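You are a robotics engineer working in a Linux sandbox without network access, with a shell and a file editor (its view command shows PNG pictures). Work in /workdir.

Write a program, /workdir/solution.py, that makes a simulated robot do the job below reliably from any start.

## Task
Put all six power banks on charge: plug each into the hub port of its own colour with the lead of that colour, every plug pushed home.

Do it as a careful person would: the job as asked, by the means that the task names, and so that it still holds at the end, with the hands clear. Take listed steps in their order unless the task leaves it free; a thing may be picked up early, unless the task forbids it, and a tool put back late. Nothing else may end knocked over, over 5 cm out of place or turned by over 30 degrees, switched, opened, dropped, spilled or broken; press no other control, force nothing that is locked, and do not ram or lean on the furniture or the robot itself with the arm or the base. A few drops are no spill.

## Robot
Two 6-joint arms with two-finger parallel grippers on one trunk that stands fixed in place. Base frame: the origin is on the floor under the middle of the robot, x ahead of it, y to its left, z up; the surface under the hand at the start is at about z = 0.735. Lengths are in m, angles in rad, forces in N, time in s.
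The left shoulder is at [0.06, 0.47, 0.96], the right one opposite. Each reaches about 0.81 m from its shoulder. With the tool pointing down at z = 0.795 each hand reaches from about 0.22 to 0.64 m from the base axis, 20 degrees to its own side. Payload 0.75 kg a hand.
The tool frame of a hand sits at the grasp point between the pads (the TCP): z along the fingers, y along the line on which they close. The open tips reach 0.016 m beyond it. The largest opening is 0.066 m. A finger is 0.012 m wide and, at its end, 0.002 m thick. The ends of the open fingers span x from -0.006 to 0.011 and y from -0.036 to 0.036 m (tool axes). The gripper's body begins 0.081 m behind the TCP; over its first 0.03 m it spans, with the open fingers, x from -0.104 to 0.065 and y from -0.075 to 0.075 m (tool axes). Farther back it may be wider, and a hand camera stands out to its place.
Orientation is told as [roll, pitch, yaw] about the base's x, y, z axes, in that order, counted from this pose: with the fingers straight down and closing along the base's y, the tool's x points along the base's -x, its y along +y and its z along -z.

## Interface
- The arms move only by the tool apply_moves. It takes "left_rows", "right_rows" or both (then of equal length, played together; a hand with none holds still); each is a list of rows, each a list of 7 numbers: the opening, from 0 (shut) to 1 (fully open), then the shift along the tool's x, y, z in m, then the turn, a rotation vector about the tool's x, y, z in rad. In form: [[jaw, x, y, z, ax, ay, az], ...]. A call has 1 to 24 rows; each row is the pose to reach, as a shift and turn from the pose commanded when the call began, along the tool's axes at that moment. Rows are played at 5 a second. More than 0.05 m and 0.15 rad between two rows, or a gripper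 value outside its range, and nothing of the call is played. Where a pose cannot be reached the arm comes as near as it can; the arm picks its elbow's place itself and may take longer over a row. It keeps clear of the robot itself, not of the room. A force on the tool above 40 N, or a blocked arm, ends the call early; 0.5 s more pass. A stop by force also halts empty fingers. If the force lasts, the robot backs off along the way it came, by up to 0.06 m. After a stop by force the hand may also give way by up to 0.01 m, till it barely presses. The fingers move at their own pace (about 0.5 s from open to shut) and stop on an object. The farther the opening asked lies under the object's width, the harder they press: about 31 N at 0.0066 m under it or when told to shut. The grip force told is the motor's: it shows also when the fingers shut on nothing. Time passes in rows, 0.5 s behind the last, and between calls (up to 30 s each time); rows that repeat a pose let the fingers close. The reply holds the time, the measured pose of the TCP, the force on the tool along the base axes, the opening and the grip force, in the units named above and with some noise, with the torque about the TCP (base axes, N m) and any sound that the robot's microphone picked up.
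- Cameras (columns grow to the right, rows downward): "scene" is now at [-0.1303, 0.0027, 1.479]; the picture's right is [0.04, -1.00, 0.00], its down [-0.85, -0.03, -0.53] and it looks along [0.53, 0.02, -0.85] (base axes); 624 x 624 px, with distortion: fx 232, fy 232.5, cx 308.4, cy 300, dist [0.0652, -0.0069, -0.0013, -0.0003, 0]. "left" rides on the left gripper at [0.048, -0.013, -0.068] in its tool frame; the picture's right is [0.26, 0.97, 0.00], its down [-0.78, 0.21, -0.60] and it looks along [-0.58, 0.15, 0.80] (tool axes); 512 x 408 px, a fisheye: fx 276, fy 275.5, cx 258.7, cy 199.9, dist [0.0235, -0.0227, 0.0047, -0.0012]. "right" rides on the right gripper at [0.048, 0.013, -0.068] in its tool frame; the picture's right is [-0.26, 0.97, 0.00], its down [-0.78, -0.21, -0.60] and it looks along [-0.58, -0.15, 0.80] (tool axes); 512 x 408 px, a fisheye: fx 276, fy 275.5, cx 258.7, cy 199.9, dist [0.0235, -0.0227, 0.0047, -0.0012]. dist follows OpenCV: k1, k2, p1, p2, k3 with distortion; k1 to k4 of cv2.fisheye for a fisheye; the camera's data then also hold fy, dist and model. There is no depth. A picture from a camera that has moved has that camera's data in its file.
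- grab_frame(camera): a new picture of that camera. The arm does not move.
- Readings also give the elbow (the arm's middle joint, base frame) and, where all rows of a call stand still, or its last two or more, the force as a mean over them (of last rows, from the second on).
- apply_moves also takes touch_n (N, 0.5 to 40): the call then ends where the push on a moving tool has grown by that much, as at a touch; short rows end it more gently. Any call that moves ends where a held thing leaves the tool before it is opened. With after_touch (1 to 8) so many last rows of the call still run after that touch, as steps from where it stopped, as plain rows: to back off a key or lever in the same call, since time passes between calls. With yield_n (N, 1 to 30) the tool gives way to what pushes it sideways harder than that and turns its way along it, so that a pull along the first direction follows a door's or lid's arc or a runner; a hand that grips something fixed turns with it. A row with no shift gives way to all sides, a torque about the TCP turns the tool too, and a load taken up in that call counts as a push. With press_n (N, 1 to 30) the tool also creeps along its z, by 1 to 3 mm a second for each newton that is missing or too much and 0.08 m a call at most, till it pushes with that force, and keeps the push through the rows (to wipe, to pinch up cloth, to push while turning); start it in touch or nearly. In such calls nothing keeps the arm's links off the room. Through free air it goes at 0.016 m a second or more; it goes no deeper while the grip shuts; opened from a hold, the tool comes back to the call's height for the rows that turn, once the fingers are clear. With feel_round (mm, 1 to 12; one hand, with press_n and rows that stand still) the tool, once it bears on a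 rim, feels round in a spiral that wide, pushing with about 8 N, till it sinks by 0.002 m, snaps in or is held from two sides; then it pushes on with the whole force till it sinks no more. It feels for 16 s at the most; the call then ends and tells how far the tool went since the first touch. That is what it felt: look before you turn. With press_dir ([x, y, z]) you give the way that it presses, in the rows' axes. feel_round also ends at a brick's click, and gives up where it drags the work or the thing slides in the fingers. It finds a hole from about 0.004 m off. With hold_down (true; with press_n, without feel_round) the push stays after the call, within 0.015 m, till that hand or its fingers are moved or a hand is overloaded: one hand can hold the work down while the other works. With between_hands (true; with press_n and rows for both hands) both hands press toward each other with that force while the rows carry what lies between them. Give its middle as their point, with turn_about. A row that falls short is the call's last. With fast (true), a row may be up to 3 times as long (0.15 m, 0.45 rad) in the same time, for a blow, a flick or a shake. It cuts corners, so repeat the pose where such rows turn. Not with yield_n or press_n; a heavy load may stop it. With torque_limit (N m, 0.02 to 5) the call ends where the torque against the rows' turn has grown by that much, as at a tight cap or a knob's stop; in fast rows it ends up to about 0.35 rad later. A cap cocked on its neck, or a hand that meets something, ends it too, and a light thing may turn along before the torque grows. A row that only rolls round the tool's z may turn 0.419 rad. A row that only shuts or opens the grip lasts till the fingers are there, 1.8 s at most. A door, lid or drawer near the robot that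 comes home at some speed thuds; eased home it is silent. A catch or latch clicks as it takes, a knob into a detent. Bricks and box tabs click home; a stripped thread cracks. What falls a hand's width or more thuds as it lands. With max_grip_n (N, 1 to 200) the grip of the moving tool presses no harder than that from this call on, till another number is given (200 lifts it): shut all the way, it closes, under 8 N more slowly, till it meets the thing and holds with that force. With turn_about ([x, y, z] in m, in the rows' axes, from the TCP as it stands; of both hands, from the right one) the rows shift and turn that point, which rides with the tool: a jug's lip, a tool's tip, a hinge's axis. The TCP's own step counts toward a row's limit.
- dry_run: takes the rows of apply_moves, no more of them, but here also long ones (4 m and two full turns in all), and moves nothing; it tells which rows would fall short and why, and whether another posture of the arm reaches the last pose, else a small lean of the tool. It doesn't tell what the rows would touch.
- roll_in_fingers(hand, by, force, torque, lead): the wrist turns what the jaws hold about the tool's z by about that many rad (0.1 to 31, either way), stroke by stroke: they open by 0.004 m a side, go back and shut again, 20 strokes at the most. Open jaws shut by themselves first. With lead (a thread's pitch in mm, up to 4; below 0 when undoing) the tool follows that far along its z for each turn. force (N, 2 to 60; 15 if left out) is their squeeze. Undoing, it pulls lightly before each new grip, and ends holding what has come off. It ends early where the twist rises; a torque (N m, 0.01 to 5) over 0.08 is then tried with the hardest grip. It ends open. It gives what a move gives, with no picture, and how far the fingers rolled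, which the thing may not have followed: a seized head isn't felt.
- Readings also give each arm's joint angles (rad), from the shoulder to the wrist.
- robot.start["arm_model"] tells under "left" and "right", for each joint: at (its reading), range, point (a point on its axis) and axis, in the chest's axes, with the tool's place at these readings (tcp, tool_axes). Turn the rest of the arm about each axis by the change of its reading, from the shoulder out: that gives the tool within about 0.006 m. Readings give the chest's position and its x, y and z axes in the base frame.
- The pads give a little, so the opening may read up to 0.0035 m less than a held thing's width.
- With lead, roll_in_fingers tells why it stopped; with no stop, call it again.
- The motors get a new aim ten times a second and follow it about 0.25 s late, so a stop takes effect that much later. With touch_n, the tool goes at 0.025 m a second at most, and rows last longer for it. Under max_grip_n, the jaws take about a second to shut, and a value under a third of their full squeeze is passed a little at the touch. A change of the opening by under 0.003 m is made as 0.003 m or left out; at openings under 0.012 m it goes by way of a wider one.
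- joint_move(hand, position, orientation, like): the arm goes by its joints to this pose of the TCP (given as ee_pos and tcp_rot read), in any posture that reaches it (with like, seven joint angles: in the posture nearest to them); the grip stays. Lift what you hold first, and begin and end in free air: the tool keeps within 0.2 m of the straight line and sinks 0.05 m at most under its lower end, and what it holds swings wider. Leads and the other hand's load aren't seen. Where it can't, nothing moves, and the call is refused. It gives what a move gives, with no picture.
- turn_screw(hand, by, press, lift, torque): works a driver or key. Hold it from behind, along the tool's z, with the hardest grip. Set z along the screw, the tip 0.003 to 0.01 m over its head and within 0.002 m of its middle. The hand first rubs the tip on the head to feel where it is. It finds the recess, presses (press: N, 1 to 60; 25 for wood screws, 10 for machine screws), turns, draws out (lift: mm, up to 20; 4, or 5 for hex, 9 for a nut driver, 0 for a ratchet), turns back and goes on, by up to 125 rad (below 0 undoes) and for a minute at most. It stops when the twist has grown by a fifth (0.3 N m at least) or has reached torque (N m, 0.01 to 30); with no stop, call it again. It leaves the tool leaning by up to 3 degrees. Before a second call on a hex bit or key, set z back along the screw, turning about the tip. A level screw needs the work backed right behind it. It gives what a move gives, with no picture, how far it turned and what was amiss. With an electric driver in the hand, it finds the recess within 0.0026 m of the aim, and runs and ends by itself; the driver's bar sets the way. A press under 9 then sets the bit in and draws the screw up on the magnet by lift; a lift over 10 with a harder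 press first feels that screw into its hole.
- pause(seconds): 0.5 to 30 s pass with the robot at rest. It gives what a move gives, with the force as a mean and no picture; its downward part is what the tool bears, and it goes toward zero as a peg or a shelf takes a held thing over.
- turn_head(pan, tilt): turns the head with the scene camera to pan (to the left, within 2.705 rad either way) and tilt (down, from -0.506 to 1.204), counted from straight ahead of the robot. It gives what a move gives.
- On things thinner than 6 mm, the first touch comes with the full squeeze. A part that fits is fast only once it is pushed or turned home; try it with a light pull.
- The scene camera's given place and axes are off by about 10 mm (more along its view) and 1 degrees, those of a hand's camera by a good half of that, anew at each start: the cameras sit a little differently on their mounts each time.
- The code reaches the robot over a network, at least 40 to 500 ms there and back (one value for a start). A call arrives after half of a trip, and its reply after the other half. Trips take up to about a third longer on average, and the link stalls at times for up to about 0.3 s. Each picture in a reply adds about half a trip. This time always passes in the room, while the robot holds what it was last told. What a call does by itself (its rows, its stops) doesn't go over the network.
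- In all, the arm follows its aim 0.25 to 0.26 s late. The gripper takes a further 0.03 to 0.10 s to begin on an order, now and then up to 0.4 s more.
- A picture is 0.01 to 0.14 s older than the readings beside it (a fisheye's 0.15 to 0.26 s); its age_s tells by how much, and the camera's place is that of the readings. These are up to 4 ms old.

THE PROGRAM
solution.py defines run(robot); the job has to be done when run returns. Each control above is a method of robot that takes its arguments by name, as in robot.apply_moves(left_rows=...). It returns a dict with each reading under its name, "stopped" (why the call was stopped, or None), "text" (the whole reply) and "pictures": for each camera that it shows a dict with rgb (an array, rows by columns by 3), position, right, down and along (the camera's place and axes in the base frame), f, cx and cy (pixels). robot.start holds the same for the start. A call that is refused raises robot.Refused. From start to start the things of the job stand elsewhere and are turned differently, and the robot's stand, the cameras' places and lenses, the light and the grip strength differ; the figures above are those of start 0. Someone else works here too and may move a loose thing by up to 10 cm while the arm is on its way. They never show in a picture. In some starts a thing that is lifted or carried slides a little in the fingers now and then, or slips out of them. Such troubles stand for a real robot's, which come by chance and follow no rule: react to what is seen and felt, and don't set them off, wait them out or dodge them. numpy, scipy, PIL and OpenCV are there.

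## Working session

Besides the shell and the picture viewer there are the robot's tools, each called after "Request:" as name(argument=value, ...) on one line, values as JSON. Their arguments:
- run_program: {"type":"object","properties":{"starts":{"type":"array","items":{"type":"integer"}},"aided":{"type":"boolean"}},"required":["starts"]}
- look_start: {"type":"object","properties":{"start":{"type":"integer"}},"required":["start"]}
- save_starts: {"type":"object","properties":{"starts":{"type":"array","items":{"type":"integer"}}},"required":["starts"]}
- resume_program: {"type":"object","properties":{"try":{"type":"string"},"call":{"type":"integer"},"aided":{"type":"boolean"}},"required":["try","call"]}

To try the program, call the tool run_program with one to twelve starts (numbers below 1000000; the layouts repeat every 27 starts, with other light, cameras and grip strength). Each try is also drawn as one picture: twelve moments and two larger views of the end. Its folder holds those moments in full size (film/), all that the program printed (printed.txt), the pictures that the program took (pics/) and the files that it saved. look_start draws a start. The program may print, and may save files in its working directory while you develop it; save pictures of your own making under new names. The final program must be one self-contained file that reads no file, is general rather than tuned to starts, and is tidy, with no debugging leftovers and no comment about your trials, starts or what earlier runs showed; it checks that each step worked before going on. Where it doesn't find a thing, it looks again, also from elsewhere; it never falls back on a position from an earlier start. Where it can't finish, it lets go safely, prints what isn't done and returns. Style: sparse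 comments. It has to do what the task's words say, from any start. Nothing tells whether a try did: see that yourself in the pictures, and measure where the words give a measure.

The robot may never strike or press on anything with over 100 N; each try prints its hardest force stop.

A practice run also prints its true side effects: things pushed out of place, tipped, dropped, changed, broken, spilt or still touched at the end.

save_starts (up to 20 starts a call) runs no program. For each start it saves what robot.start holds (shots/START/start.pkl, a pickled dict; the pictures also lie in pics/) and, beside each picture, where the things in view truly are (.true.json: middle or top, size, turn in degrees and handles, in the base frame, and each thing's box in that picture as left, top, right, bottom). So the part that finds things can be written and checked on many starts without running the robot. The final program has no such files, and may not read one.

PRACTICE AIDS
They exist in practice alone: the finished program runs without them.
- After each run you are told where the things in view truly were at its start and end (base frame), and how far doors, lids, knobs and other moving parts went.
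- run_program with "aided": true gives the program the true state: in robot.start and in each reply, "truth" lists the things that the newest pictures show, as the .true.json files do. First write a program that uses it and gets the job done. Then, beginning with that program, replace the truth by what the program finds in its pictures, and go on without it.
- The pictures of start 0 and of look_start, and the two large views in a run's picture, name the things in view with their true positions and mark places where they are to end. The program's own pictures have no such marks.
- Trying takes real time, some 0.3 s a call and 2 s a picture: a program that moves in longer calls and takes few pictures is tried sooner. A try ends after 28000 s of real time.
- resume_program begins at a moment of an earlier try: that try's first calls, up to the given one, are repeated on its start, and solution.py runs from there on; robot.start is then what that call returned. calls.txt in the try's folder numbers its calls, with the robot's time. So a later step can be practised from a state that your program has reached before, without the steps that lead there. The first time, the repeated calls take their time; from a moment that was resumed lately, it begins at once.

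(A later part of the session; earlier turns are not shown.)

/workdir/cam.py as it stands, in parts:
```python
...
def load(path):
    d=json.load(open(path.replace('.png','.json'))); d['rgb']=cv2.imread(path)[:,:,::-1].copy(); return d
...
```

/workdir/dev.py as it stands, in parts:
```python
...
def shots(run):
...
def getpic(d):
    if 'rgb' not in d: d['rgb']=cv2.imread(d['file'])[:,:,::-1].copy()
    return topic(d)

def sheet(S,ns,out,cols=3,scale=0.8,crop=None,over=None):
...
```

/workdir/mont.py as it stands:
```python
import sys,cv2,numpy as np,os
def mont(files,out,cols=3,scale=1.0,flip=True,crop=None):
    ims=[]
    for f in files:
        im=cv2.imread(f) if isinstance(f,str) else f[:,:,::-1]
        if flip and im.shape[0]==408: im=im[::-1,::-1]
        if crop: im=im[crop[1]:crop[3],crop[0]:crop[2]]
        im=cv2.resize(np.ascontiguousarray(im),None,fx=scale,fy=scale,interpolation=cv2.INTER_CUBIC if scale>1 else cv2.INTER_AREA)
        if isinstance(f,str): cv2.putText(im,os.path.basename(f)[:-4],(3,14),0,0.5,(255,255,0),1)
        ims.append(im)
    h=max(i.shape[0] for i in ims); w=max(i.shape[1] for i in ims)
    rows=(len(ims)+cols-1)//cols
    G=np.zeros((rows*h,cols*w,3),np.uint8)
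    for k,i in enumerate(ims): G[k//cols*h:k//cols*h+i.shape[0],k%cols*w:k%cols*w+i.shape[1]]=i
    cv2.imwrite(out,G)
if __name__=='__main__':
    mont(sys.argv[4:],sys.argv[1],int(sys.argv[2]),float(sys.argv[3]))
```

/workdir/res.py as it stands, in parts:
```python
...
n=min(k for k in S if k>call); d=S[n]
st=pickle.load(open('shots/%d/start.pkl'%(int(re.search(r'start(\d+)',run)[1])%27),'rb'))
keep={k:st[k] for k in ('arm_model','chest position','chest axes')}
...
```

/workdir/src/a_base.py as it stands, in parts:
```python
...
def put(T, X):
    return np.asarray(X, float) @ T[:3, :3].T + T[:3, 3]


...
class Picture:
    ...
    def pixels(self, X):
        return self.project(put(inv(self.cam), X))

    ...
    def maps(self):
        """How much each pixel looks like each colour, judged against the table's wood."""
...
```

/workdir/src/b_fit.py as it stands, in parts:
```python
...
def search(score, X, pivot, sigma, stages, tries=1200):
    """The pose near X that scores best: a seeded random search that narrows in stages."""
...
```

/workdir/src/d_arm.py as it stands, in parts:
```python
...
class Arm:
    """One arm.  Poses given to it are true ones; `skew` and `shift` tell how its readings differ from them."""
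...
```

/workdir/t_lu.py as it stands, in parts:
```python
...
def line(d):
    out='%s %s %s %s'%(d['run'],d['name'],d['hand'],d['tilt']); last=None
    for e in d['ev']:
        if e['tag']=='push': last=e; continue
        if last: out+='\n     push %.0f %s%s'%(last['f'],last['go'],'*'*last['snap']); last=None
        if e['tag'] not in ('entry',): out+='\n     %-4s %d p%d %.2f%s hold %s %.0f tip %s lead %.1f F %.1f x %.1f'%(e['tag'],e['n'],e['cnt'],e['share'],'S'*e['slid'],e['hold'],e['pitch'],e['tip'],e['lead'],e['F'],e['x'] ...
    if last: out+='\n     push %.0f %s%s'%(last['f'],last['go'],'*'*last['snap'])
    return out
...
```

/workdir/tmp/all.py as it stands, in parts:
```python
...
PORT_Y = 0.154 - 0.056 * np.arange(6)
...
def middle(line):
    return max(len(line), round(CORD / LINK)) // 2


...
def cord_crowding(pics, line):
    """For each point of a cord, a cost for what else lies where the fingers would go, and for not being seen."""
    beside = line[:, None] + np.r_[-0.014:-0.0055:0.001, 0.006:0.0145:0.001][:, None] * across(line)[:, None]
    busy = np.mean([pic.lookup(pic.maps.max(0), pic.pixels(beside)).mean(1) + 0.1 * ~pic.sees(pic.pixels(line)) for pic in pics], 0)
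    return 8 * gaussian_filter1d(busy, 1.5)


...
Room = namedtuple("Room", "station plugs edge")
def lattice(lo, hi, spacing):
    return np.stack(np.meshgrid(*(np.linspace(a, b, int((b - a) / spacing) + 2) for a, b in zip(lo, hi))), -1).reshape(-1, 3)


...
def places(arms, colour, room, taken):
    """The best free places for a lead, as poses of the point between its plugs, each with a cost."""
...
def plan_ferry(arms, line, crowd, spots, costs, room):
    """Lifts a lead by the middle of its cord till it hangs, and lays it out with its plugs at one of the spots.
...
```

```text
truly, at the start (base frame, m): short red lead middle [0.424, 0.148, 0.737]; wide red plug middle [0.48, 0.212, 0.739], turned -55.0 degrees; narrow red plug middle [0.504, 0.18, 0.739], turned -55.0 degrees; short yellow lead middle [0.274, 0.09, 0.737]; wide yellow plug middle [0.344, 0.14, 0.739], turned -68.0 degrees; narrow yellow plug middle [0.36, 0.103, 0.739], turned -68.0 degrees; short green lead middle [0.439, 0.336, 0.737]; wide green plug middle [0.521, 0.312, 0.739], turned -120.0 degrees; narrow green plug middle [0.502, 0.277, 0.739], turned -120.0 degrees; short blue lead middle [0.25, -0.497, 0.737]; wide blue plug middle [0.33, -0.468, 0.739], turned -84.0 degrees; narrow blue plug middle [0.335, -0.508, 0.739], turned -84.0 degrees; short pink lead middle [0.373, -0.597, 0.737]; wide pink plug middle [0.457, -0.582, 0.739], turned -94.0 degrees; narrow pink plug middle [0.456, -0.622, 0.739], turned -94.0 degrees; short white lead middle [0.28, -0.369, 0.737]
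truly, at the end (base frame, m): short red lead middle [0.348, 0.012, 0.78]; wide red plug middle [0.405, 0.033, 0.763], turned -104.0 degrees; narrow red plug middle [0.448, -0.008, 0.808], turned -103.0 degrees; short yellow lead middle [0.337, -0.037, 0.77]; wide yellow plug middle [0.392, -0.022, 0.763], turned -104.0 degrees; narrow yellow plug middle [0.435, -0.062, 0.808], turned -104.0 degrees; short green lead middle [0.321, -0.096, 0.784]; wide green plug middle [0.378, -0.076, 0.763], turned -104.0 degrees; narrow green plug middle [0.421, -0.116, 0.808], turned -104.0 degrees; short blue lead middle [0.307, -0.149, 0.779]; wide blue plug middle [0.365, -0.131, 0.763], turned -104.0 degrees; narrow blue plug middle [0.407, -0.169, 0.808], turned -104.0 degrees; short pink lead middle [0.293, -0.203, 0.779]; wide pink plug middle [0.351, -0.185, 0.763], turned -104.0 degrees; narrow pink plug middle [0.393, -0.224, 0.808], turned -104.0 degrees; short white lead middle [0.282, -0.264, 0.778]
 [ 0.1 -0.2 -0.7]
[741]  seat s 85 0.94 p 58 0.89 [-0.4 -0.2  0.1] [-0.1  0.3  0. ]
[743]  seat s 55 0.96 p 50 0.94 [-0.5  0.3  0.1] [-0.3  1.  -0.1]
CHECKED 12 743
































































































































































































































































































































































































































































































































































































































































































































































































































































































































































































































































































































































































































































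




























































































































































































































































































































































































































































































































































































































































































































































































































































































































































































































































































































RESULT 12 home; tries 19 missing

start 74: the program ran to its end; ended at 1493 s after 760 calls; force stops 0; side effects: none; picture: runs/040_start74/film.png
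truly, at the start (base frame, m): short red lead middle [0.47, 0.295, 0.737]; wide red plug middle [0.533, 0.352, 0.739], turned -61.0 degrees; narrow red plug middle [0.553, 0.318, 0.739], turned -61.0 degrees; short yellow lead middle [0.297, 0.266, 0.737]; wide yellow plug middle [0.372, 0.308, 0.739], turned -75.0 degrees; narrow yellow plug middle [0.384, 0.269, 0.739], turned -75.0 degrees; short green lead middle [0.473, 0.466, 0.737]; wide green plug middle [0.557, 0.448, 0.739], turned -116.0 degrees; narrow green plug middle [0.54, 0.412, 0.739], turned -116.0 degrees; short blue lead middle [0.511, -0.216, 0.737]; wide blue plug middle [0.59, -0.249, 0.739], turned -127.0 degrees; narrow blue plug middle [0.567, -0.282, 0.739], turned -127.0 degrees; short pink lead middle [0.373, -0.347, 0.737]; wide pink plug middle [0.458, -0.351, 0.739], turned -107.0 degrees; narrow pink plug middle [0.447, -0.39, 0.739], turned -107.0 degrees; short white lead middle [0.352, -0.196, 0.737]
truly, at the end (base frame, m): short red lead middle [0.399, 0.196, 0.779]; wide red plug middle [0.453, 0.223, 0.763], turned -97.0 degrees; narrow red plug middle [0.501, 0.188, 0.808], turned -96.0 degrees; short yellow lead middle [0.393, 0.141, 0.778]; wide yellow plug middle [0.447, 0.167, 0.763], turned -97.0 degrees; narrow yellow plug middle [0.494, 0.133, 0.808], turned -96.0 degrees; short green lead middle [0.386, 0.086, 0.779]; wide green plug middle [0.44, 0.111, 0.763], turned -97.0 degrees; narrow green plug middle [0.488, 0.077, 0.808], turned -96.0 degrees; short blue lead middle [0.38, 0.03, 0.779]; wide blue plug middle [0.434, 0.056, 0.763], turned -97.0 degrees; narrow blue plug middle [0.482, 0.023, 0.808], turned -97.0 degrees; short pink lead middle [0.373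, -0.025, 0.78]; wide pink plug middle [0.427, 0.0, 0.763], turned -97.0 degrees; narrow pink plug middle [0.475, -0.033, 0.808], turned -97.0 degrees; short white lead middle [0.368, -0.085, 0.781]
 [-0.3 -0.7 -0.8]
[753]  seat s 86 0.95 p 59 0.94 [-0.5  0.   0.1] [-0.4  0.6  0. ]
[755]  seat s 41 1.00 p 39 0.74 [-0.3  0.2  0.1] [-0.2  1.1 -0.3]
CHECKED 12 755




















































































































































































































































































































































































































































































































































































































































































































































































































































































































































































































































































































































































































































































































































































































































































































































































































































































































































































































































































































































































































































































































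








































































































































































































































































RESULT 12 home; tries 18 missing
```

```bash
cd /workdir; sed -i "s/print('\\\\n'\*2300)/print(' '*2300)/" xlib.py; tail -1 xlib.py | cut -c1-60; python3 summ.py 040_start67 040_start64 | cut -c1-330
```

```text
        print(' '*2300); print('RESULT',len(job.home),'home;
== 040_start67
 !! [24] EDGE [250. 242.]
 L56T  !! [39] NOTE draw wide red plug 0.07 0.00 [26.5 14. ] bend [406.6 239.6 737. ]
 !! [39] NOTE draw narrow red plug 0.06 0.00 [29.6  5. ] bend [406.6 239.6 737. ]
[39] rN c0.06 l 0.35 RELAY: m.97 n.93 o.85 STEP rN
 L56T [57] FERRY red left 28 [-50 64] -0 1,2 0.92 width 1.8 STEP rW
 L56T [78] rW c0.00 l 0.45: m1 n.86 o.86 al3 push<18.0,9.9>* seat(60,0.98,0.) HOME rW
[121] rN c0.06 l 0.35: m1 n.95 o.89 SLID al3 push<18.0,6.2>* seat(50,1.00,0.5) HOME rN
 L54T  !! [169] NOTE draw wide yellow plug 0.07 0.00 [27.7 11.6] bend [361.3 152.6 737. ]
 !! [169] NOTE draw narrow yellow plug 1.16 0.00 [29.9  2.1] bend [361.3 152.6 737. ]
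[169] yW c0.07 l 0.35 RELAY: m1 n.91 o.86 STEP yW
 L56T [186] FERRY yellow left 28 [-50 8] -0 2,4 0.97 width 2.1 STEP yW
 L55T [204] yW c0.00 l 0.45: m1 n.86 o.88 al2 push<16.0,10.6>* seat(61,1.00,0.5) HOME yW
[245] yN c0.12 l 0.45: m1 n.91 o.88 al3 push<18.0,10.6>* seat(48,0.96,0.8) HOME yN
 L56T [289] FERRY green left 26 [-50 -33] -0 2,4 0.95 width 0.3 !! [291] missed the green cord
 L57T [316] FERRY green left 28 [-50 -33] -0 -4,-5 0.77 width 0.6 STEP gW
 L56T  !! [346] NOTE draw wide green plug 1.90 0.00 [ 20.7 -21.7] bend [197.6 -46.1 737. ]
 !! [346] NOTE draw narrow green plug 1.27 0.00 [ 26.3 -14.5] bend [197.6 -46.1 737. ]
[346] gN c1.27 r 0.35 RELAY: m1 n.75 o.81 STEP gN
 L55T  !! [364] NOTE draw wide green plug 2.78 0.00 [ 25.1 -16.4] bend [207.9 -74.5 737. ]
[364] gW c2.78 r 0.35 RELAY: m.99 n.83 o.80 STEP gW
 L54F  L56T [384] gW c0.00 r 0.45: m.75 n.66 o.74 SLID SLID al2 push<22.0,0.9> seat(51,0.86,-1.9) HOME gW
[448] gN c0.00 r 0.45: m.98 n.74 o.65 SLID al2 push<16.0,9.3>* seat(42,0.86,0.6) HOME gN
 L56T [481] FERRY blue right 28 [-35 -89] -0 -7,-8 0.92 width 2.4 STEP bW
 L56T [506] bW c0.00 r 0.45: m.93 n.85 o.66 al2 push<18.0,13.6>* seat(54,0.92,0.8) HOME bW
[543] bN c0.00 r 0.45: m.97 n.66 o.58 SLID al2 push<20.0,10.6> SLID al3 push<16.0,8.9>* seat(32,0.73,0.7) HOME bN
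 L56T [597] FERRY pink right 28 [ -35 -145] -0 -10,-5 0.96 width 2.4 STEP pW
 L55T [624] pW c0.00 r 0.45: m.95 n.80 o.69 SLID al3 push<18.0,10.6>* seat(57,0.97,-0.1) HOME pW
[668] pN c0.00 r 0.45: m.95 n.79 o.80 al2 push<16.0,9.7>* seat(48,1.00,0.3) HOME pN
 L56T [708] wW c0.13 r 0.55: m.82 n.66 o.72 al7 push<14.0,10.1>* seat(54,0.86,-0.7) HOME wW
[759] wN c0.00 r 0.45: m.81 n.79 o.70 al3 push<14.0,7.4>* seat(40,0.78,-0.1) HOME wN
 seat(64,1.00,-0.1) seat(51,1.00,-0.2) seat(64,1.00,-1.) seat(41,0.82,-1.4) seat(64,1.00,-2.1) seat(63,1.00,-2.) seat(47,0.94,0.1) seat(64,1.00,0.1) seat(47,0.94,0.2) seat(59,0.92,-0.) seat(47,0.94,-1.9) seat(59,0.91,-0.4) seat(36,0.69,-0.7) CHECKED 12 825
RESULT 12 home; tries 22 missing
== 040_start64
 !! [26] EDGE [254. 252.]
 L54T  !! [55] NOTE yellow is in the lane of red
 L56T  !! [57] NOTE draw wide yellow plug 1.79 0.00 [27.7 11.6] bend [204.  153.8 737. ]
 !! [57] NOTE draw narrow yellow plug 0.39 0.00 [55.8 22.1] bend [204.  153.8 737. ]
[57] yN c0.39 l 0.35 RELAY: m1 n.93 o.85 STEP yN
 L54T  !! [74] NOTE yellow is in the lane of red
 L55T  !! [76] NOTE draw narrow yellow plug 0.30 0.00 [22.4 20. ] bend [274.4 131.3 737. ]
[76] yN c0.30 l 0.35 RELAY: m1 n.98 o.91 STEP yN
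 L54T  !! [93] NOTE yellow is in the lane of red
 L54T [95] FERRY yellow left 27 [-65 -52] -0 1,-4 0.99 width 2.0 STEP yW
 L53T [118] FERRY red left 26 [-50 64] -0 -3,8 0.68 width 2.5 STEP rW
 L53T [144] rW c0.00 l 0.45: m1 n.71 o.82 al2 push<16.0,9.7>* seat(59,1.00,-0.1) HOME rW
[185] rN c0.06 l 0.35: m1 n.76 o.74 al3 push<16.0,8.5>* seat(48,0.94,0.3) HOME rN
 L56T [229] yW c0.00 l 0.45: m1 n.74 o.73 al3 push<14.0,8.8>* seat(58,0.98,-0.7) HOME yW
[272] yN c0.00 l 0.45: m1 n.86 o.81 al2 push<16.0,10.4>* seat(45,0.90,0.5) HOME yN
 L55T  !! [314] NOTE draw wide green plug 0.06 0.00 [22.7 19.7] bend [450.4 310.3 737. ]
 !! [314] NOTE draw narrow green plug 0.07 0.00 [27.7 11.5] bend [450.4 310.3 737. ]
[314] gW c0.06 l 0.35 RELAY: m.89 n.93 o.90 STEP gW
 L54T  !! [333] NOTE draw wide green plug 0.12 0.00 [49.7 33.7] bend [454.2 316.2 737. ]
 !! [333] NOTE draw narrow green plug -0.05 0.00 [42.1 16. ] bend [454.2 316.2 737. ]
[333] gN c-0.05 l 0.35 RELAY: m.86 n.94 o.91 STEP gN
 L55T  !! [351] NOTE draw wide green plug 0.02 0.00 [18.5 23.6] bend [487.6 295.9 737. ]
 !! [351] NOTE draw narrow green plug 0.20 0.00 [26.6 13.8] bend [487.6 295.9 737. ]
[351] gW c0.02 l 0.35 RELAY: m.89 n.97 o.83 STEP gW
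 L55T  !! [369] NOTE draw wide green plug 0.05 0.00 [21.6 20.8] bend [487.6 306.8 737. ]
 !! [369] NOTE draw narrow green plug 0.11 0.00 [27.6 11.8] bend [487.6 306.8 737. ]
[369] gW c0.05 l 0.35 RELAY: m.86 n.93 o.90 STEP gW
 L54T  !! [387] NOTE draw wide green plug 0.10 0.00 [24.4 17.4] bend [487.8 315.8 737. ]
 !! [387] NOTE draw narrow green plug -0.01 0.00 [28.3 10. ] bend [487.8 315.8 737. ]
[387] gN c-0.01 l 0.35 RELAY: m.84 n.91 o.83 STEP gN
 L55T  !! [405] NOTE draw wide green plug 0.07 0.00 [21.7 20.7] bend [503.5 304.8 737. ]
 !! [405] NOTE draw narrow green plug 0.19 0.00 [28.4  9.7] bend [503.5 304.8 737. ]
[405] gW c0.07 l 0.35 RELAY: m.90 n.89 o.86 STEP gW
 L54T  !! [424] NOTE draw wide green plug 0.11 0.00 [24.2 17.8] bend [507.4 311.4 737. ]
 !! [424] NOTE draw narrow green plug 0.06 0.00 [28.8  8.5] bend [507.4 311.4 737. ]
[424] gN c0.06 l 0.45 RELAY: m.93 n.83 o.87 STEP gN
[442] gW c0.00 l 0.45: m.93 n.97 o.87 al3 push<16.0,9.>* seat(51,1.00,-0.2) HOME gW
[483] gN c0.06 l 0.55: m.69 n.72 o.71 al2 push<16.0,10.7>* seat(32,0.70,0.8) HOME gN
 L55T [519] FERRY blue right 27 [ -50 -104] -0 -3,4 0.97 width 1.5 STEP bW
 L54T [546] bW c0.21 r 0.55: m.95 n.86 o.74 al3 push<18.0,11.3>* seat(58,0.98,0.4) HOME bW
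[583] bN c0.29 r 0.55: m1 n.77 o.74 al2 push<18.0,7.5>* seat(49,0.98,0.1) HOME bN
 L55T  !! [629] NOTE white is in the lane of pink
 L56T  !! [631] NOTE draw narrow white plug 0.62 0.00 [ 23.5 -18.7] bend [ 420.7 -147.8  737. ]
[631] wN c0.62 r 0.0 RELAY: m.88 n.81 o.89 STEP wN
 L56T  !! [649] NOTE white is in the lane of pink
 L56T  !! [651] NOTE draw narrow white plug 0.71 0.00 [ 24.3 -17.6] bend [ 422.2 -153.9  737. ]
[651] wN c0.71 r 0.0 RELAY: m.91 n.86 o.91 STEP wN
 L55T  !! [669] NOTE white is in the lane of pink
 L55T [671] FERRY white right 27 [ -50 -276] -0 0,0 0.94 width 1.5 STEP wW
 L54T [691] FERRY pink right 27 [ -50 -160] -0 -3,1 0.98 width 1.5 STEP pW
 L55T [722] pW c0.00 r 0.45: m.97 n.93 o.80 al3 push<18.0,9.6>* seat(60,1.00,-0.2) HOME pW
[765] pN c0.00 r 0.45: m.98 n.93 o.70 al2 push<16.0,8.7>* seat(49,0.98,0.6) HOME pN
 L56T [805] FERRY white right 28 [ -50 -216] -0 -1,8 0.78 width 1.8 STEP wW
 L56T [830] wW c0.00 r 0.45: m.93 n.80 o.71 al2 push<16.0,9.3>* seat(57,0.86,-0.4) HOME wW
[870] wN c0.00 r 0.45: m.91 n.71 o.73 al4 push<16.0,7.5>* seat(40,0.77,0.4) HOME wN
 seat(64,1.00,-0.3) seat(7,0.13,-7.4) seat(8,0.16,-7.6) seat(7,0.13,-7.2) seat(5,0.10,-8.7) seat(64,1.00,-0.8) seat(43,0.86,0.2) seat(27,0.61,-0.6) seat(38,0.76,0.9) seat(61,0.95,-0.) seat(49,0.98,-0.3) seat(65,1.00,-0.1) seat(51,1.00,0.1) seat(59,0.94,-0.4) seat(47,0.89,-0.7) CHECKED 11 942
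[965] TUG rN left 4 -9,-17 0.98 width 1.5 STEP rN
 seat(6,0.12,-6.9) seat(6,0.12,-7.) seat(6,0.12,-7.9) seat(6,0.12,-8.5)[1006] rN c0.52 l 0.55: m.81 n.81 o.76 al2 push<16.0,8.4>* seat(36,0.78,0.7) HOME rN
 seat(64,1.00,-1.5) seat(50,1.00,0.8) seat(32,0.97,-1.4) seat(45,0.88,0.3) seat(42,0.81,-0.5) seat(46,0.92,-1.) seat(64,1.00,-0.1) seat(50,1.00,-1.6) seat(64,1.00,-0.1) seat(51,1.00,-0.1) seat(58,0.92,-0.4) seat(47,0.89,-0.7) CHECKED 12 1069
RESULT 12 home; tries 31 missing
```

```bash
cd /workdir; awk '/PLAN wide green plug cost 0.00/{f=1} f{print} /HOME wide green/{exit}' runs/040_start67/printed.txt | cut -c1-210; tail -22 runs/040_start67/printed.txt | head -14 | cut -c1-120
```

```text
PLAN wide green plug cost 0.00 right 0.45 False dock from [-29.9   7.2   4. ] [0. 0. 7.]
[386] mid 0.75 57 [369.3 -60.2 736.2] [-1.1  1.2 -6.1]
[388] near 0.66 47 [372.7 -60.5 735.5] [-0.6  3.9 -6.2] 0.4
 down [ 0.2 -0.8  4.1] [ 4.3  8.3 -6.5]
[392] open 0.74 50 [-8.2  0.7 24.2] [   1.2 -150.2   -0.2] width 0.015
 carried [-2.3 -5.9  2.6] 0.015
[395]  entry p 56 0.92 SLID(0.37) s 138 0.86 hold [-5.1 -0.5 18. ] 28.0 tip [-35.1 -38.9  11.4] [-0.4 -2.1 -0.7]
[397]  down  p 51 0.85 s 144 0.94 hold [-5.  -0.3 17.9] 27.8 tip [-22.4  -1.4  -3.5] [-0.6 -0.6  0. ]
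[399]  al0   p 56 0.92 s 159 0.90 hold [-4.6 -0.3 17.4] 28.2 tip [-6.1 -2.3 -0.8] [-0.6  0.6 -0.2]
[401]  al1   p 47 0.80 s 169 0.88 hold [-4.5 -0.2 17.3] 28.8 tip [-0.6  0.7  0.5] [-0.   0.4  0.5]
   push 1.5 [ 1.6 -0.5 -0.9] F [ -4.3 -10.2   1.8]
   push 1.5 [ 2.5  0.3 -1.2] F [ -5.1 -13.    2.1]
   push 4.0 [ 2.8  0.2 -1.3] F [-7.6 -7.5  2.7]
   push 7.0 [ 4.3 -0.6 -1.1] F [-10.8 -12.2   1.4]
   push 7.0 [ 4.3 -0.6 -1.2] F [-11.  -10.5   2.7]
   push 9.5 [ 4.6 -0.7 -1.2] F [-12.8  -7.8   3.9]
   push 12.0 [ 6.7 -1.  -1.3] F [-16.3 -12.6   2.3]
   push 12.0 [ 6.9 -1.  -1.3] F [-17.9 -17.4   2.4]
   push 14.0 [ 7.4 -0.8 -1.3] F [-17.4  -7.5   4.7]
   push 16.0 [ 9.5 -1.  -1.6] F [-19.5  -8.8   2.9]
   push 16.0 [ 9.5 -1.  -1.6] F [-19.9  -7.9   4.1]
   push 18.0 [ 9.7 -1.  -1.6] F [-21.1 -10.2   3.9]
   push 20.0 [ 9.8 -1.  -1.6] F [-21.1  -9.9   3.7]
   push 22.0 [ 9.8 -0.9 -1.6] F [-21.   -9.4   3.7]
[417]  end   p 45 0.76 SLID(0.69) s 182 0.88 hold [-4.1  0.  16.4] 29.2 tip [ 7.2  0.3 -0.2] [ 0.  1. -0.]
   push 1.5 [ 0.  -0.1 -0. ] F [-4.3 -4.9  5.7]
   push 4.0 [ 0.1 -0.2 -0.1] F [-6.3 -3.3  5. ]
   push 7.0 [ 0.1 -0.4 -0.1] F [-10.   -6.8   3.3]
   push 9.5 [ 0.3 -0.5 -0.1] F [-13.5 -12.8   3. ]
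   push 12.0 [ 0.3 -0.3 -0.2] F [-16.7 -14.4   3. ]
   push 14.0 [ 0.5 -0.4 -0.2] F [-18.5 -12.    3.9]
   push 16.0 [ 0.6 -0.5 -0.2] F [-20.2 -11.7   3.2]
   push 18.0 [ 0.8 -0.6 -0.3] F [-21.7 -10.7   4.4]
   push 20.0 [ 0.9 -0.5 -0.3] F [-21.8 -11.1   4.8]
   push 22.0 [ 1.  -0.5 -0.5] F [-20.4  -5.4   5. ]
[429]  end   p 44 0.75 s 184 0.90 hold [-4.  -0.  16.3] 28.9 tip [ 7.1  0.4 -0.2] [ 0.   0.7 -0. ]
   push 1.5 [-0.1 -0.2  0.2] F [ -4.8 -12.7   3.2]
   push 4.0 [ 0.2 -0.1 -0. ] F [-4.9  1.2  6.9]
   push 7.0 [ 0.1 -0.4 -0. ] F [-8.9 -6.4  4.5]
   push 9.5 [ 0.2 -0.5 -0. ] F [-14.4 -17.4   4.3]
   push 12.0 [ 0.4 -0.5  0.3] F [-15.6 -10.5   3.9]
   push 14.0 [ 0.5 -0.7  0.2] F [-19.6 -18.8   5.4]
   push 16.0 [ 0.7 -0.6  0.2] F [-18.6  -7.6   4.8]
   push 18.0 [ 0.8 -0.7  0.1] F [-19.9  -5.7   5.6]
   push 20.0 [ 0.8 -0.8  0.1] F [-19.6  -2.5   4.9]
   push 22.0 [ 0.9 -0.7  0.1] F [-21.7 -11.8   4. ]
[441]  end   p 44 0.75 s 182 0.90 hold [-4.   0.1 16.1] 28.7 tip [6.8 0.5 0. ] [-0.   0.6  0.2]
[445]  seat s 241 0.93 p 51 0.86 [-1.9 -0.  -0.1] [ 0.1  1.2 -0.7]
HOME wide green plug 445
```

```bash
cd /workdir; cat > t_snd.py <<'E'
from dev import *
import re
for run in sorted(glob.glob('runs/03[5-9]_*')+glob.glob('runs/04*_*')):
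    if not os.path.exists(run+'/plays.pkl'): continue
    P=pickle.load(open(run+'/plays.pkl','rb'))
    ev=[(p['n'],p['hand'][0],l) for p in P for l in p['text'] if 'heard' in l]
    snaps=sum('snap' in e[2] for e in ev)
    other=[(n,h,l[7:60]) for n,h,l in ev if l.strip()!='heard: snap' and not re.fullmatch(r'heard: (a )?snap.{0,30}',l)]
    print(run[5:],snaps,other)
E
python3 t_snd.py | cut -c1-300; python3 - <<'E'
import pickle
P=pickle.load(open('/workdir/runs/040_start64/plays.pkl','rb'))
print([(p['n'],p['text']) for p in P if p['text']][:3])
E
```

```text
035_start10 12 []
035_start13 12 []
035_start19 11 []
035_start23 12 []
035_start26 12 []
035_start29 12 []
035_start7 12 []
035_start8 12 []
036_start19 6 []
037_start0 12 []
037_start1 12 []
037_start10 12 []
037_start19 12 []
037_start20 12 []
037_start21 12 []
037_start22 12 []
037_start3 4 []
038_start11 12 []
038_start12 12 []
038_start15 12 []
038_start19 12 []
038_start3 10 []
038_start5 12 []
038_start6 12 []
038_start9 12 []
039_start16 12 []
039_start17 12 []
039_start18 12 []
039_start25 12 []
039_start3 12 []
039_start31 12 []
039_start36 12 []
039_start41 12 []
040_start54 12 []
040_start55 12 []
040_start56 12 []
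040_start57 12 [(318, 'l', 'thud')]
040_start58 12 []
040_start61 12 []
040_start62 12 []
040_start63 12 []
040_start64 13 []
040_start67 11 []
040_start68 12 []
040_start74 12 []
[(175, ['heard: snap']), (220, ['heard: snap']), (262, ['heard: snap'])]
```

```bash
cd /workdir; python3 - <<'E'
from dev import *
S=shots('040_start64')
print([(n,S[n]['tag']) for n in S if 420<n<520 or 905<n<1015])
E
```

```text
[(424, 'glance'), (426, 'mid'), (428, 'near'), (433, 'open'), (442, 'glance'), (444, 'mid'), (446, 'near'), (452, 'open'), (457, 'entry'), (459, 'down'), (461, 'al0'), (463, 'al1'), (465, 'al2'), (480, 'seat'), (483, 'glance'), (485, 'mid'), (487, 'near'), (492, 'open'), (496, 'entry'), (498, 'down'), (500, 'al0'), (502, 'al1'), (516, 'seat'), (519, 'glance'), (909, 'seat'), (912, 'seat'), (914, 'seat'), (916, 'seat'), (918, 'seat'), (920, 'seat'), (923, 'seat'), (925, 'seat'), (927, 'seat'), (929, 'seat'), (931, 'seat'), (934, 'seat'), (936, 'seat'), (938, 'seat'), (940, 'seat'), (942, 'seat'), (945, 'glance'), (947, 'glance'), (949, 'glance'), (951, 'glance'), (953, 'glance'), (955, 'glance'), (957, 'glance'), (959, 'cord'), (961, 'cord'), (963, 'cord'), (965, 'cord'), (967, 'hover'), (988, 'tugged'), (993, 'seat'), (995, 'seat'), (997, 'seat'), (999, 'seat'), (1002, 'glance'), (1004, 'glance'), (1006, 'glance'), (1008, 'mid'), (1010, 'near')]
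```

```bash
cd /workdir; python3 - <<'E'
from dev import *
S=shots('040_start64')
sheet(S,[442,457,459,480,483,496,498,516,519,909,912,945],'tmp/a.png',4,0.75)
E
```

```text
(no output)
```

View /workdir/tmp/a.png

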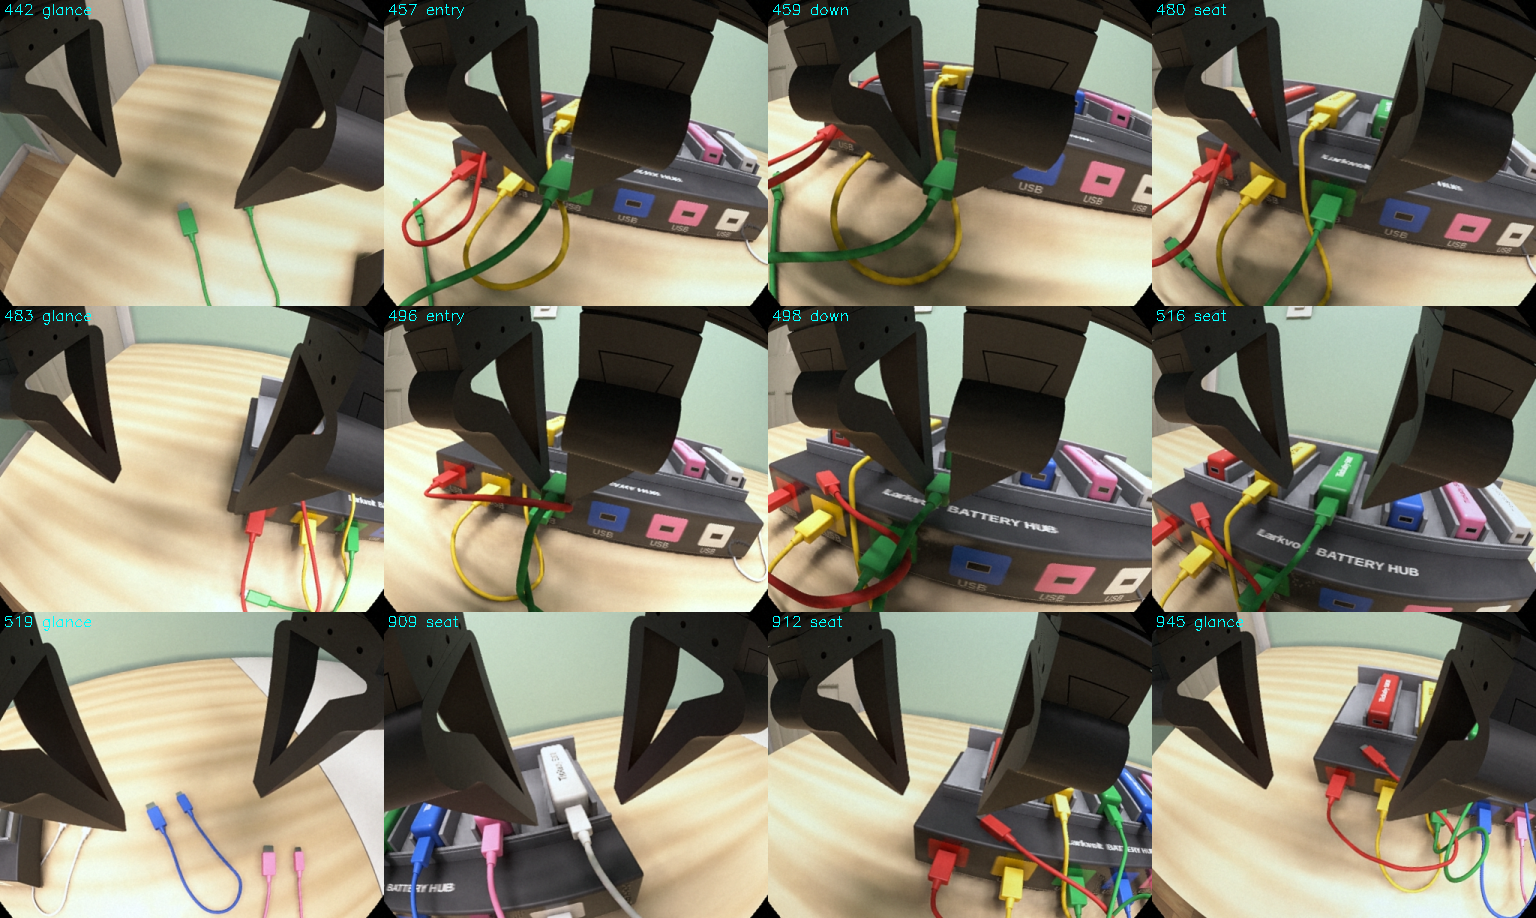

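```bash
cd /workdir; cat t_ferry.py | head -60; for r in 035_start10 037_start10; do python3 summ.py $r | grep "green" | cut -c1-200; done; awk '/HOME narrow yellow/{f=1} f{print; c++} c>16{exit}' runs/040_start64/printed.txt | cut -c1-200; grep -m3 "^S \|mount" runs/040_start64/printed.txt;  grep  "^S " runs/040_start64/printed.txt
```

```text
from dev import *
import time
info=pickle.load(open('tmp/lay.pkl','rb'))
class R: pass
HP=[]
for t in np.arange(-26,27)*0.005:
    a=min(abs(t)/0.025,np.pi/2); HP.append((0.025*(1-np.cos(a))+abs(t)-0.025*a,-np.sign(t)*0.025*np.sin(a),0.002))
HP=np.array(HP)
for s in [int(a) for a in sys.argv[1:]] or range(27):
    S,names=info[s]; S=moved(S,(0.02,0,0)); S={2:flat(0.352,-0.1406,TABLE,0.02),4:flat(0.358,0.005,TABLE,-0.06),14:flat(0.382,-0.12,TABLE,-0.24)}.get(s,S)
    r=R(); r.start=pickle.load(open('shots/%d/start.pkl'%s,'rb')); arms=[Arm(r,'left'),Arm(r,'right')]
    scene=Picture(r.start['pictures']['scene']); xs=np.arange(0.15, S[0, 3] - 0.08, 0.003)
    light = np.median(scene.from_above(scene.rgb.mean(-1), xs, S[1, 3] + np.linspace(-0.25, 0.25, 50), TABLE)[0], 1)
    dark = np.flatnonzero(light < 0.72 * light[-5:].mean()); edge=(xs[dark[-1]] if len(dark) else xs[0])+0.02; edge=0.2 if s in (2,4,14) else edge
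    out='%2d'%s; 
    for c in range(6):
        P=[names.get(name((c,kd))) for kd in (0,1)]; L=names.get('short %s lead'%COLOURS[c])
        if all(P):
            a=(P[0]['yaw']+90)*DEG; ce=np.mean([t['centre'] for t in P],0); F=flat(ce[0],ce[1],TABLE,a)@pose(-0.14*EX)
        elif L: F=flat(L['centre'][0]-0.07,L['centre'][1],TABLE,0)
        else: continue
        plugs={(k,kd) for k in range(c) for kd in (0,1)}
        taken=np.vstack([np.full((1,3),9.)]+[put(S,lattice((-0.13,PORT_Y[k]-0.06,0),(0,PORT_Y[k]+0.01,0),0.015)) for k in range(c)])
        room=Room(S,plugs,edge); t0=time.time()
        import io,contextlib
        with contextlib.redirect_stdout(io.StringIO()) as o: p=plan_ferry(arms,put(F,HP),np.zeros(len(HP)),*places(arms,c,room,taken),room)
        if p is None: out+=' | %s NONE      '%COLOURS[c][0]; continue
        X=inv(S)@p[3]; out+=' | %s%s %s i%d%s %4.0f %4.0f %3.0f'%(COLOURS[c][0],p[0].hand[0],o.getvalue().split()[2],p[1]-26,"H"*(9-len(p[2])),*(X[:2,3]-berth(c))*1e3,heading(X)/DEG)
    print(out,'%.1f'%(time.time()-t0),flush=True)
 L55T  !! [305] NOTE draw wide green plug 0.05 0.00 [22.9 19.4] bend [449.8 313.8 737. ]
 !! [305] NOTE draw narrow green plug 0.07 0.00 [27.8 11.3] bend [449.8 313.8 737. ]
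 L55T [323] FERRY green left 27 [-50 -33] -0 0,7 0.90 width 2.3 STEP gW
 L55T [298] FERRY green left 29 [-50 -33] -0 -2,11 0.77 width 2.0 STEP gW
HOME narrow yellow plug 311
[314]   saw wide green plug 0.97 [567.9 405.3] 30
   saw narrow green plug 0.98 [589.2 371.3] 30
   saw narrow white plug 0.36 [462.8 278.1] -60
   saw narrow white plug 0.25 [460.2 229.3] -85
   saw narrow white plug 0.18 [548.3 227.6] -100
  line green 55 True
   lies [102.5 380.1   4. ] [ 0.   0.  31.5] 0.00 [124.6 346.6   4. ] [ 0.   0.  31.5] 0.00
NOTE draw wide green plug 0.06 0.00 [22.7 19.7] bend [450.4 310.3 737. ]
NOTE draw narrow green plug 0.07 0.00 [27.7 11.5] bend [450.4 310.3 737. ]
PLAN wide green plug cost 0.06 left 0.35 False [124.6 400.3   4. ] [ 0.   0.  31.5] from [102.5 380.1   4. ] [ 0.   0.  31.5]
[316] mid 0.89 68 [570.  424.3 734.5] [-0.4  3.2 31.7]
[318] near 0.93 68 [569.6 425.6 736.6] [-0.9  3.6 32.4] 0.7
 down [ 0.2 -2.9  3.8] [ 4.2 -1.9 -5.9]
[324] open 0.90 66 [-18.7   2.6  26.1] [   0.9 -156.9    0.5] width 0.015
 carried [-5.9  1.4  3.9] 0.015
STEP wide green plug 330
mount left [ 48.2 -21.4 -78.2] [-31.4 -24.4  71.9] 1.00
mount right [ 41.1  13.6 -71.4] [-25.6 -33.9 100.7] 1.00
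S [457.   29.3 735. ] [ 0.   0.  -0.9] [(array([ 0. , -6.8,  0.1]), array([-3.7, -1.2,  2.6])), (array([-0. ,  6.8,  0.9]), array([-0.9, -1.1,  3.7]))]
S [457.   29.3 735. ] [ 0.   0.  -0.9] [(array([ 0. , -6.8,  0.1]), array([-3.7, -1.2,  2.6])), (array([-0. ,  6.8,  0.9]), array([-0.9, -1.1,  3.7]))]
```

```bash
cd /workdir; cat > t_f2.py <<'E'
from dev import *
import io,contextlib,re
run,ns=sys.argv[1],[int(a) for a in sys.argv[3:]]; c=int(sys.argv[2])
S=shots(run)
class R: pass
r=R(); r.start=pickle.load(open('shots/%d/start.pkl'%(int(re.search(r'start(\d+)',run)[1])%27),'rb')); arms=[Arm(r,'left'),Arm(r,'right')]
np.set_printoptions(precision=2,linewidth=220)
ims=[]
for n in ns:
    d=S[n]; p=getpic(d); line=d['line']; st=d['S']; room=Room(st,d['home'],0.254)
    crowd=cord_crowding([p],line); m=middle(line)
    taken=np.vstack([np.full((1,3),9.)]+[put(st,lattice((-0.13,PORT_Y[k]-0.06,0),(0,PORT_Y[k]+0.01,0),0.015)) for k in range(c)])
    print(n,'crowd',crowd[m-3:m+4],'mid',line[m]*1e3)
    sp=places(arms,c,room,taken)
    for cr in (crowd,0*crowd):
        with contextlib.redirect_stdout(io.StringIO()) as o: pl=plan_ferry(arms,line,cr,*sp,room)
        print('   ',o.getvalue().strip())
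def over(d,p,im):
    for u in p.pixels(d['line']): cv2.circle(im,tuple(np.rint(u).astype(int)),1,(255,0,0),-1)
    return im
sheet(S,ns,'tmp/a.png',3,0.9,over=over)
E
python3 t_f2.py 040_start64 2 314 333 351 387 424
```

```text
314 crowd [4.44 4.94 5.17 5.16 4.95 4.52 3.85] mid [450.43 310.3  737.  ]
    
    ferry cost 0.76 left 0 9 [-50. -48.   0.] [ 0.  0. -0.] lean 0.00
333 crowd [2.48 3.08 3.5  3.71 3.73 3.55 3.1 ] mid [454.24 316.24 737.  ]
    
    ferry cost 0.76 left 0 9 [-50. -48.   0.] [ 0.  0. -0.] lean 0.00
351 crowd [1.37 1.91 2.55 3.23 3.91 4.37 4.31] mid [487.63 295.88 737.  ]
    
    ferry cost 0.77 left 0 9 [-50. -48.   0.] [ 0.  0. -0.] lean 0.00
387 crowd [0.57 1.16 2.14 3.36 4.48 5.23 5.65] mid [487.78 315.8  737.  ]
    
    ferry cost 0.77 left 0 9 [-50. -48.   0.] [ 0.  0. -0.] lean 0.00
424 crowd [1.51 2.27 3.02 3.64 4.03 4.01 3.48] mid [507.39 311.38 737.  ]
    
    ferry cost 0.72 left 0 9 [-50. -48.   0.] [ 0.  0. -0.] lean 0.00
```

View /workdir/tmp/a.png

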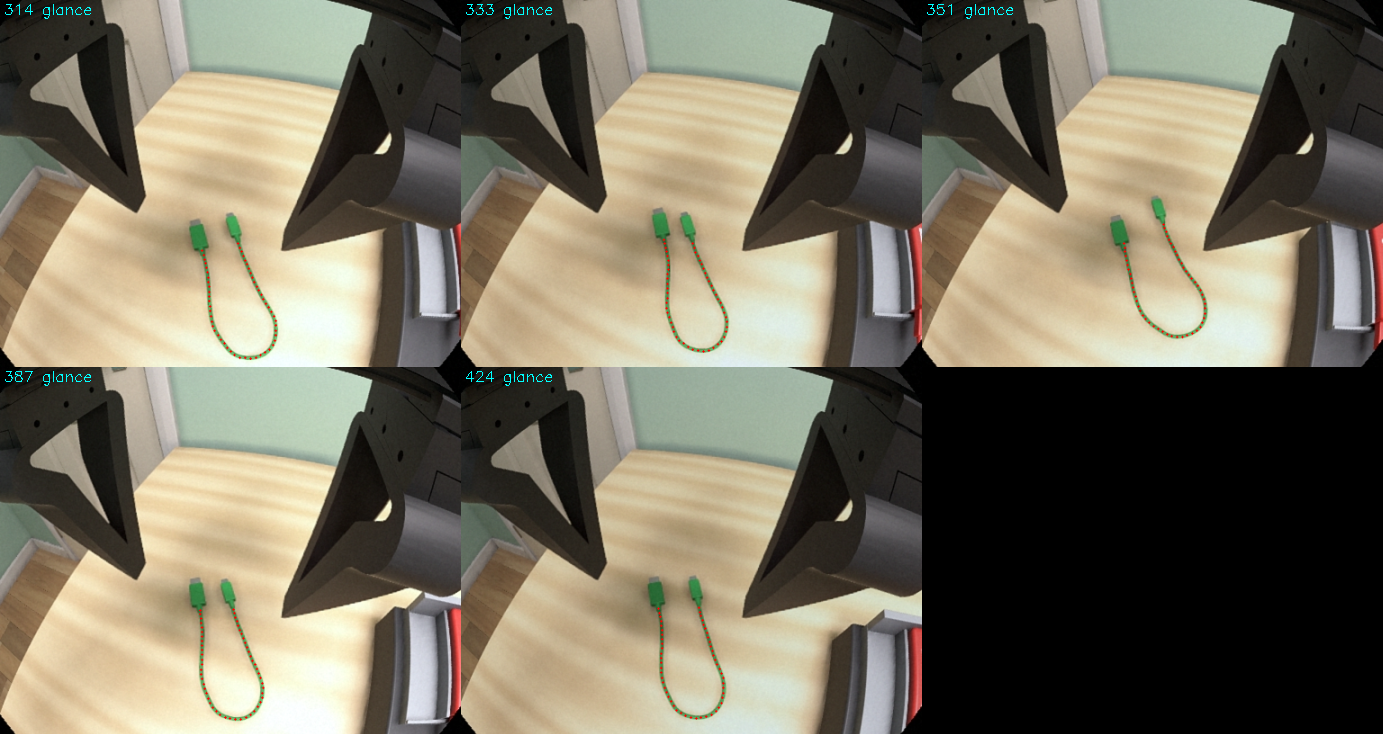

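```bash
cd /workdir; cat > t_gl.py <<'E'
from dev import *
import re
items=[]
for run in sorted(glob.glob('runs/039_*')+glob.glob('runs/040_*')):
    S=shots(run[5:]); 
    for l in open(run+'/printed.txt'): pass
    for n,d in S.items():
        if 'line' in d and len(d['line'])>40:
            p=getpic(d); m=middle(d['line']); c=cord_crowding([p],d['line'])[m-2:m+3].min()
            if c>0.3: items.append((run[5:],n,c))
            d.pop('rgb')
pickle.dump(items,open('tmp/crowded.pkl','wb'))
print([(r[4:],n,round(c,1)) for r,n,c in items])
E
python3 t_gl.py | sed 's/np.float[0-9]*//g'
```

```text
[('start16', 43, (0.4)), ('start16', 606, (1.2)), ('start17', 174, (1.4)), ('start17', 657, (1.2)), ('start18', 434, (0.6)), ('start18', 619, (1.3)), ('start25', 51, (1.0)), ('start25', 69, (0.7)), ('start25', 92, (2.0)), ('start25', 203, (0.6)), ('start25', 384, (2.0)), ('start25', 428, (1.3)), ('start25', 551, (1.1)), ('start25', 633, (0.7)), ('start25', 682, (0.8)), ('start3', 116, (0.5)), ('start3', 342, (1.6)), ('start3', 460, (1.0)), ('start3', 506, (0.8)), ('start3', 580, (0.9)), ('start3', 582, (1.0)), ('start3', 687, (0.9)), ('start3', 774, (0.6)), ('start31', 73, (0.6)), ('start31', 201, (0.5)), ('start31', 397, (1.9)), ('start31', 441, (2.2)), ('start36', 463, (1.6)), ('start36', 544, (0.4)), ('start36', 699, (1.4)), ('start41', 47, (3.9)), ('start41', 49, (1.3)), ('start41', 310, (0.6)), ('start41', 458, (0.9)), ('start41', 549, (0.6)), ('start41', 661, (2.1)), ('start54', 601, (1.7)), ('start55', 47, (0.7)), ('start55', 49, (1.0)), ('start55', 182, (0.8)), ('start55', 396, (0.9)), ('start55', 414, (1.2)), ('start55', 433, (1.3)), ('start55', 451, (1.3)), ('start55', 470, (0.4)), ('start56', 45, (1.4)), ('start56', 193, (0.8)), ('start56', 212, (0.9)), ('start56',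 408, (0.9)), ('start56', 512, (1.6)), ('start56', 550, (0.6)), ('start56', 642, (1.4)), ('start57', 461, (0.7)), ('start57', 507, (1.6)), ('start57', 591, (1.1)), ('start58', 70, (0.9)), ('start58', 164, (1.5)), ('start58', 203, (0.9)), ('start58', 397, (0.6)), ('start61', 49, (1.1)), ('start61', 96, (0.8)), ('start61', 181, (0.6)), ('start61', 290, (0.9)), ('start61', 378, (0.7)), ('start61', 419, (0.6)), ('start61', 512, (0.6)), ('start61', 656, (0.8)), ('start61', 684, (2.1)), ('start62', 281, (0.7)), ('start62', 421, (1.0)), ('start62', 520, (1.4)), ('start62', 606, (1.1)), ('start63', 53, (1.6)), ('start63', 304, (1.2)), ('start64', 76, (1.6)), ('start64', 95, (0.3)), ('start64', 144, (1.2)), ('start64', 314, (4.5)), ('start64', 333, (3.1)), ('start64', 351, (1.9)), ('start64', 369, (6.5)), ('start64', 387, (1.2)), ('start64', 405, (3.4)), ('start64', 424, (2.3)), ('start64', 629, (4.0)), ('start64', 631, (1.4)), ('start64', 651, (1.6)), ('start64', 671, (0.6)), ('start64', 722, (0.6)), ('start67', 39, (1.2)), ('start67', 169, (0.9)), ('start68', 37, (0.5)), ('start68', 39, (1.4)), ('start68', 57, (0.4)), ('start74', 39, (0.9)), ('start74', 41, (1.2)), ('start74', 492, (0.6)), ('start74', 605, (0.9))]
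```

```bash
cd /workdir; cat > t_gl2.py <<'E'
from dev import *
items=[('039_start17',657),('039_start25',51),('039_start25',384),('039_start3',460),('039_start31',397),('040_start55',414),('040_start64',314),('040_start64',631),('040_start67',39),('040_start67',169),('040_start56',512),('040_start74',41)]
ims=[]
for r,n in items:
    d=shots(r)[n]; p=getpic(d); im=d['rgb'].copy(); line=d['line']; m=middle(line)
    w=np.repeat((p.maps[5]*255).astype(np.uint8)[...,None],3,2); w[...,0]=np.maximum(w[...,0],p.maps[:5].max(0)*255)
    u=np.rint(p.pixels(line[m])).astype(int); cv2.circle(w,tuple(u),14,(0,255,0),1)
    u=np.clip(u,85,(512-85,408-85)); c=lambda a:a[u[1]-85:u[1]+85,u[0]-85:u[0]+85][::-1,::-1]
    t=np.ascontiguousarray(np.hstack([c(im),c(w)])); cv2.putText(t,'%s %d'%(r[9:],n),(3,14),0,0.5,(0,0,255),1); ims.append(t)
mont(ims,'tmp/a.png',4,1.0,flip=False)
E
python3 t_gl2.py
```

```text
(no output)
```

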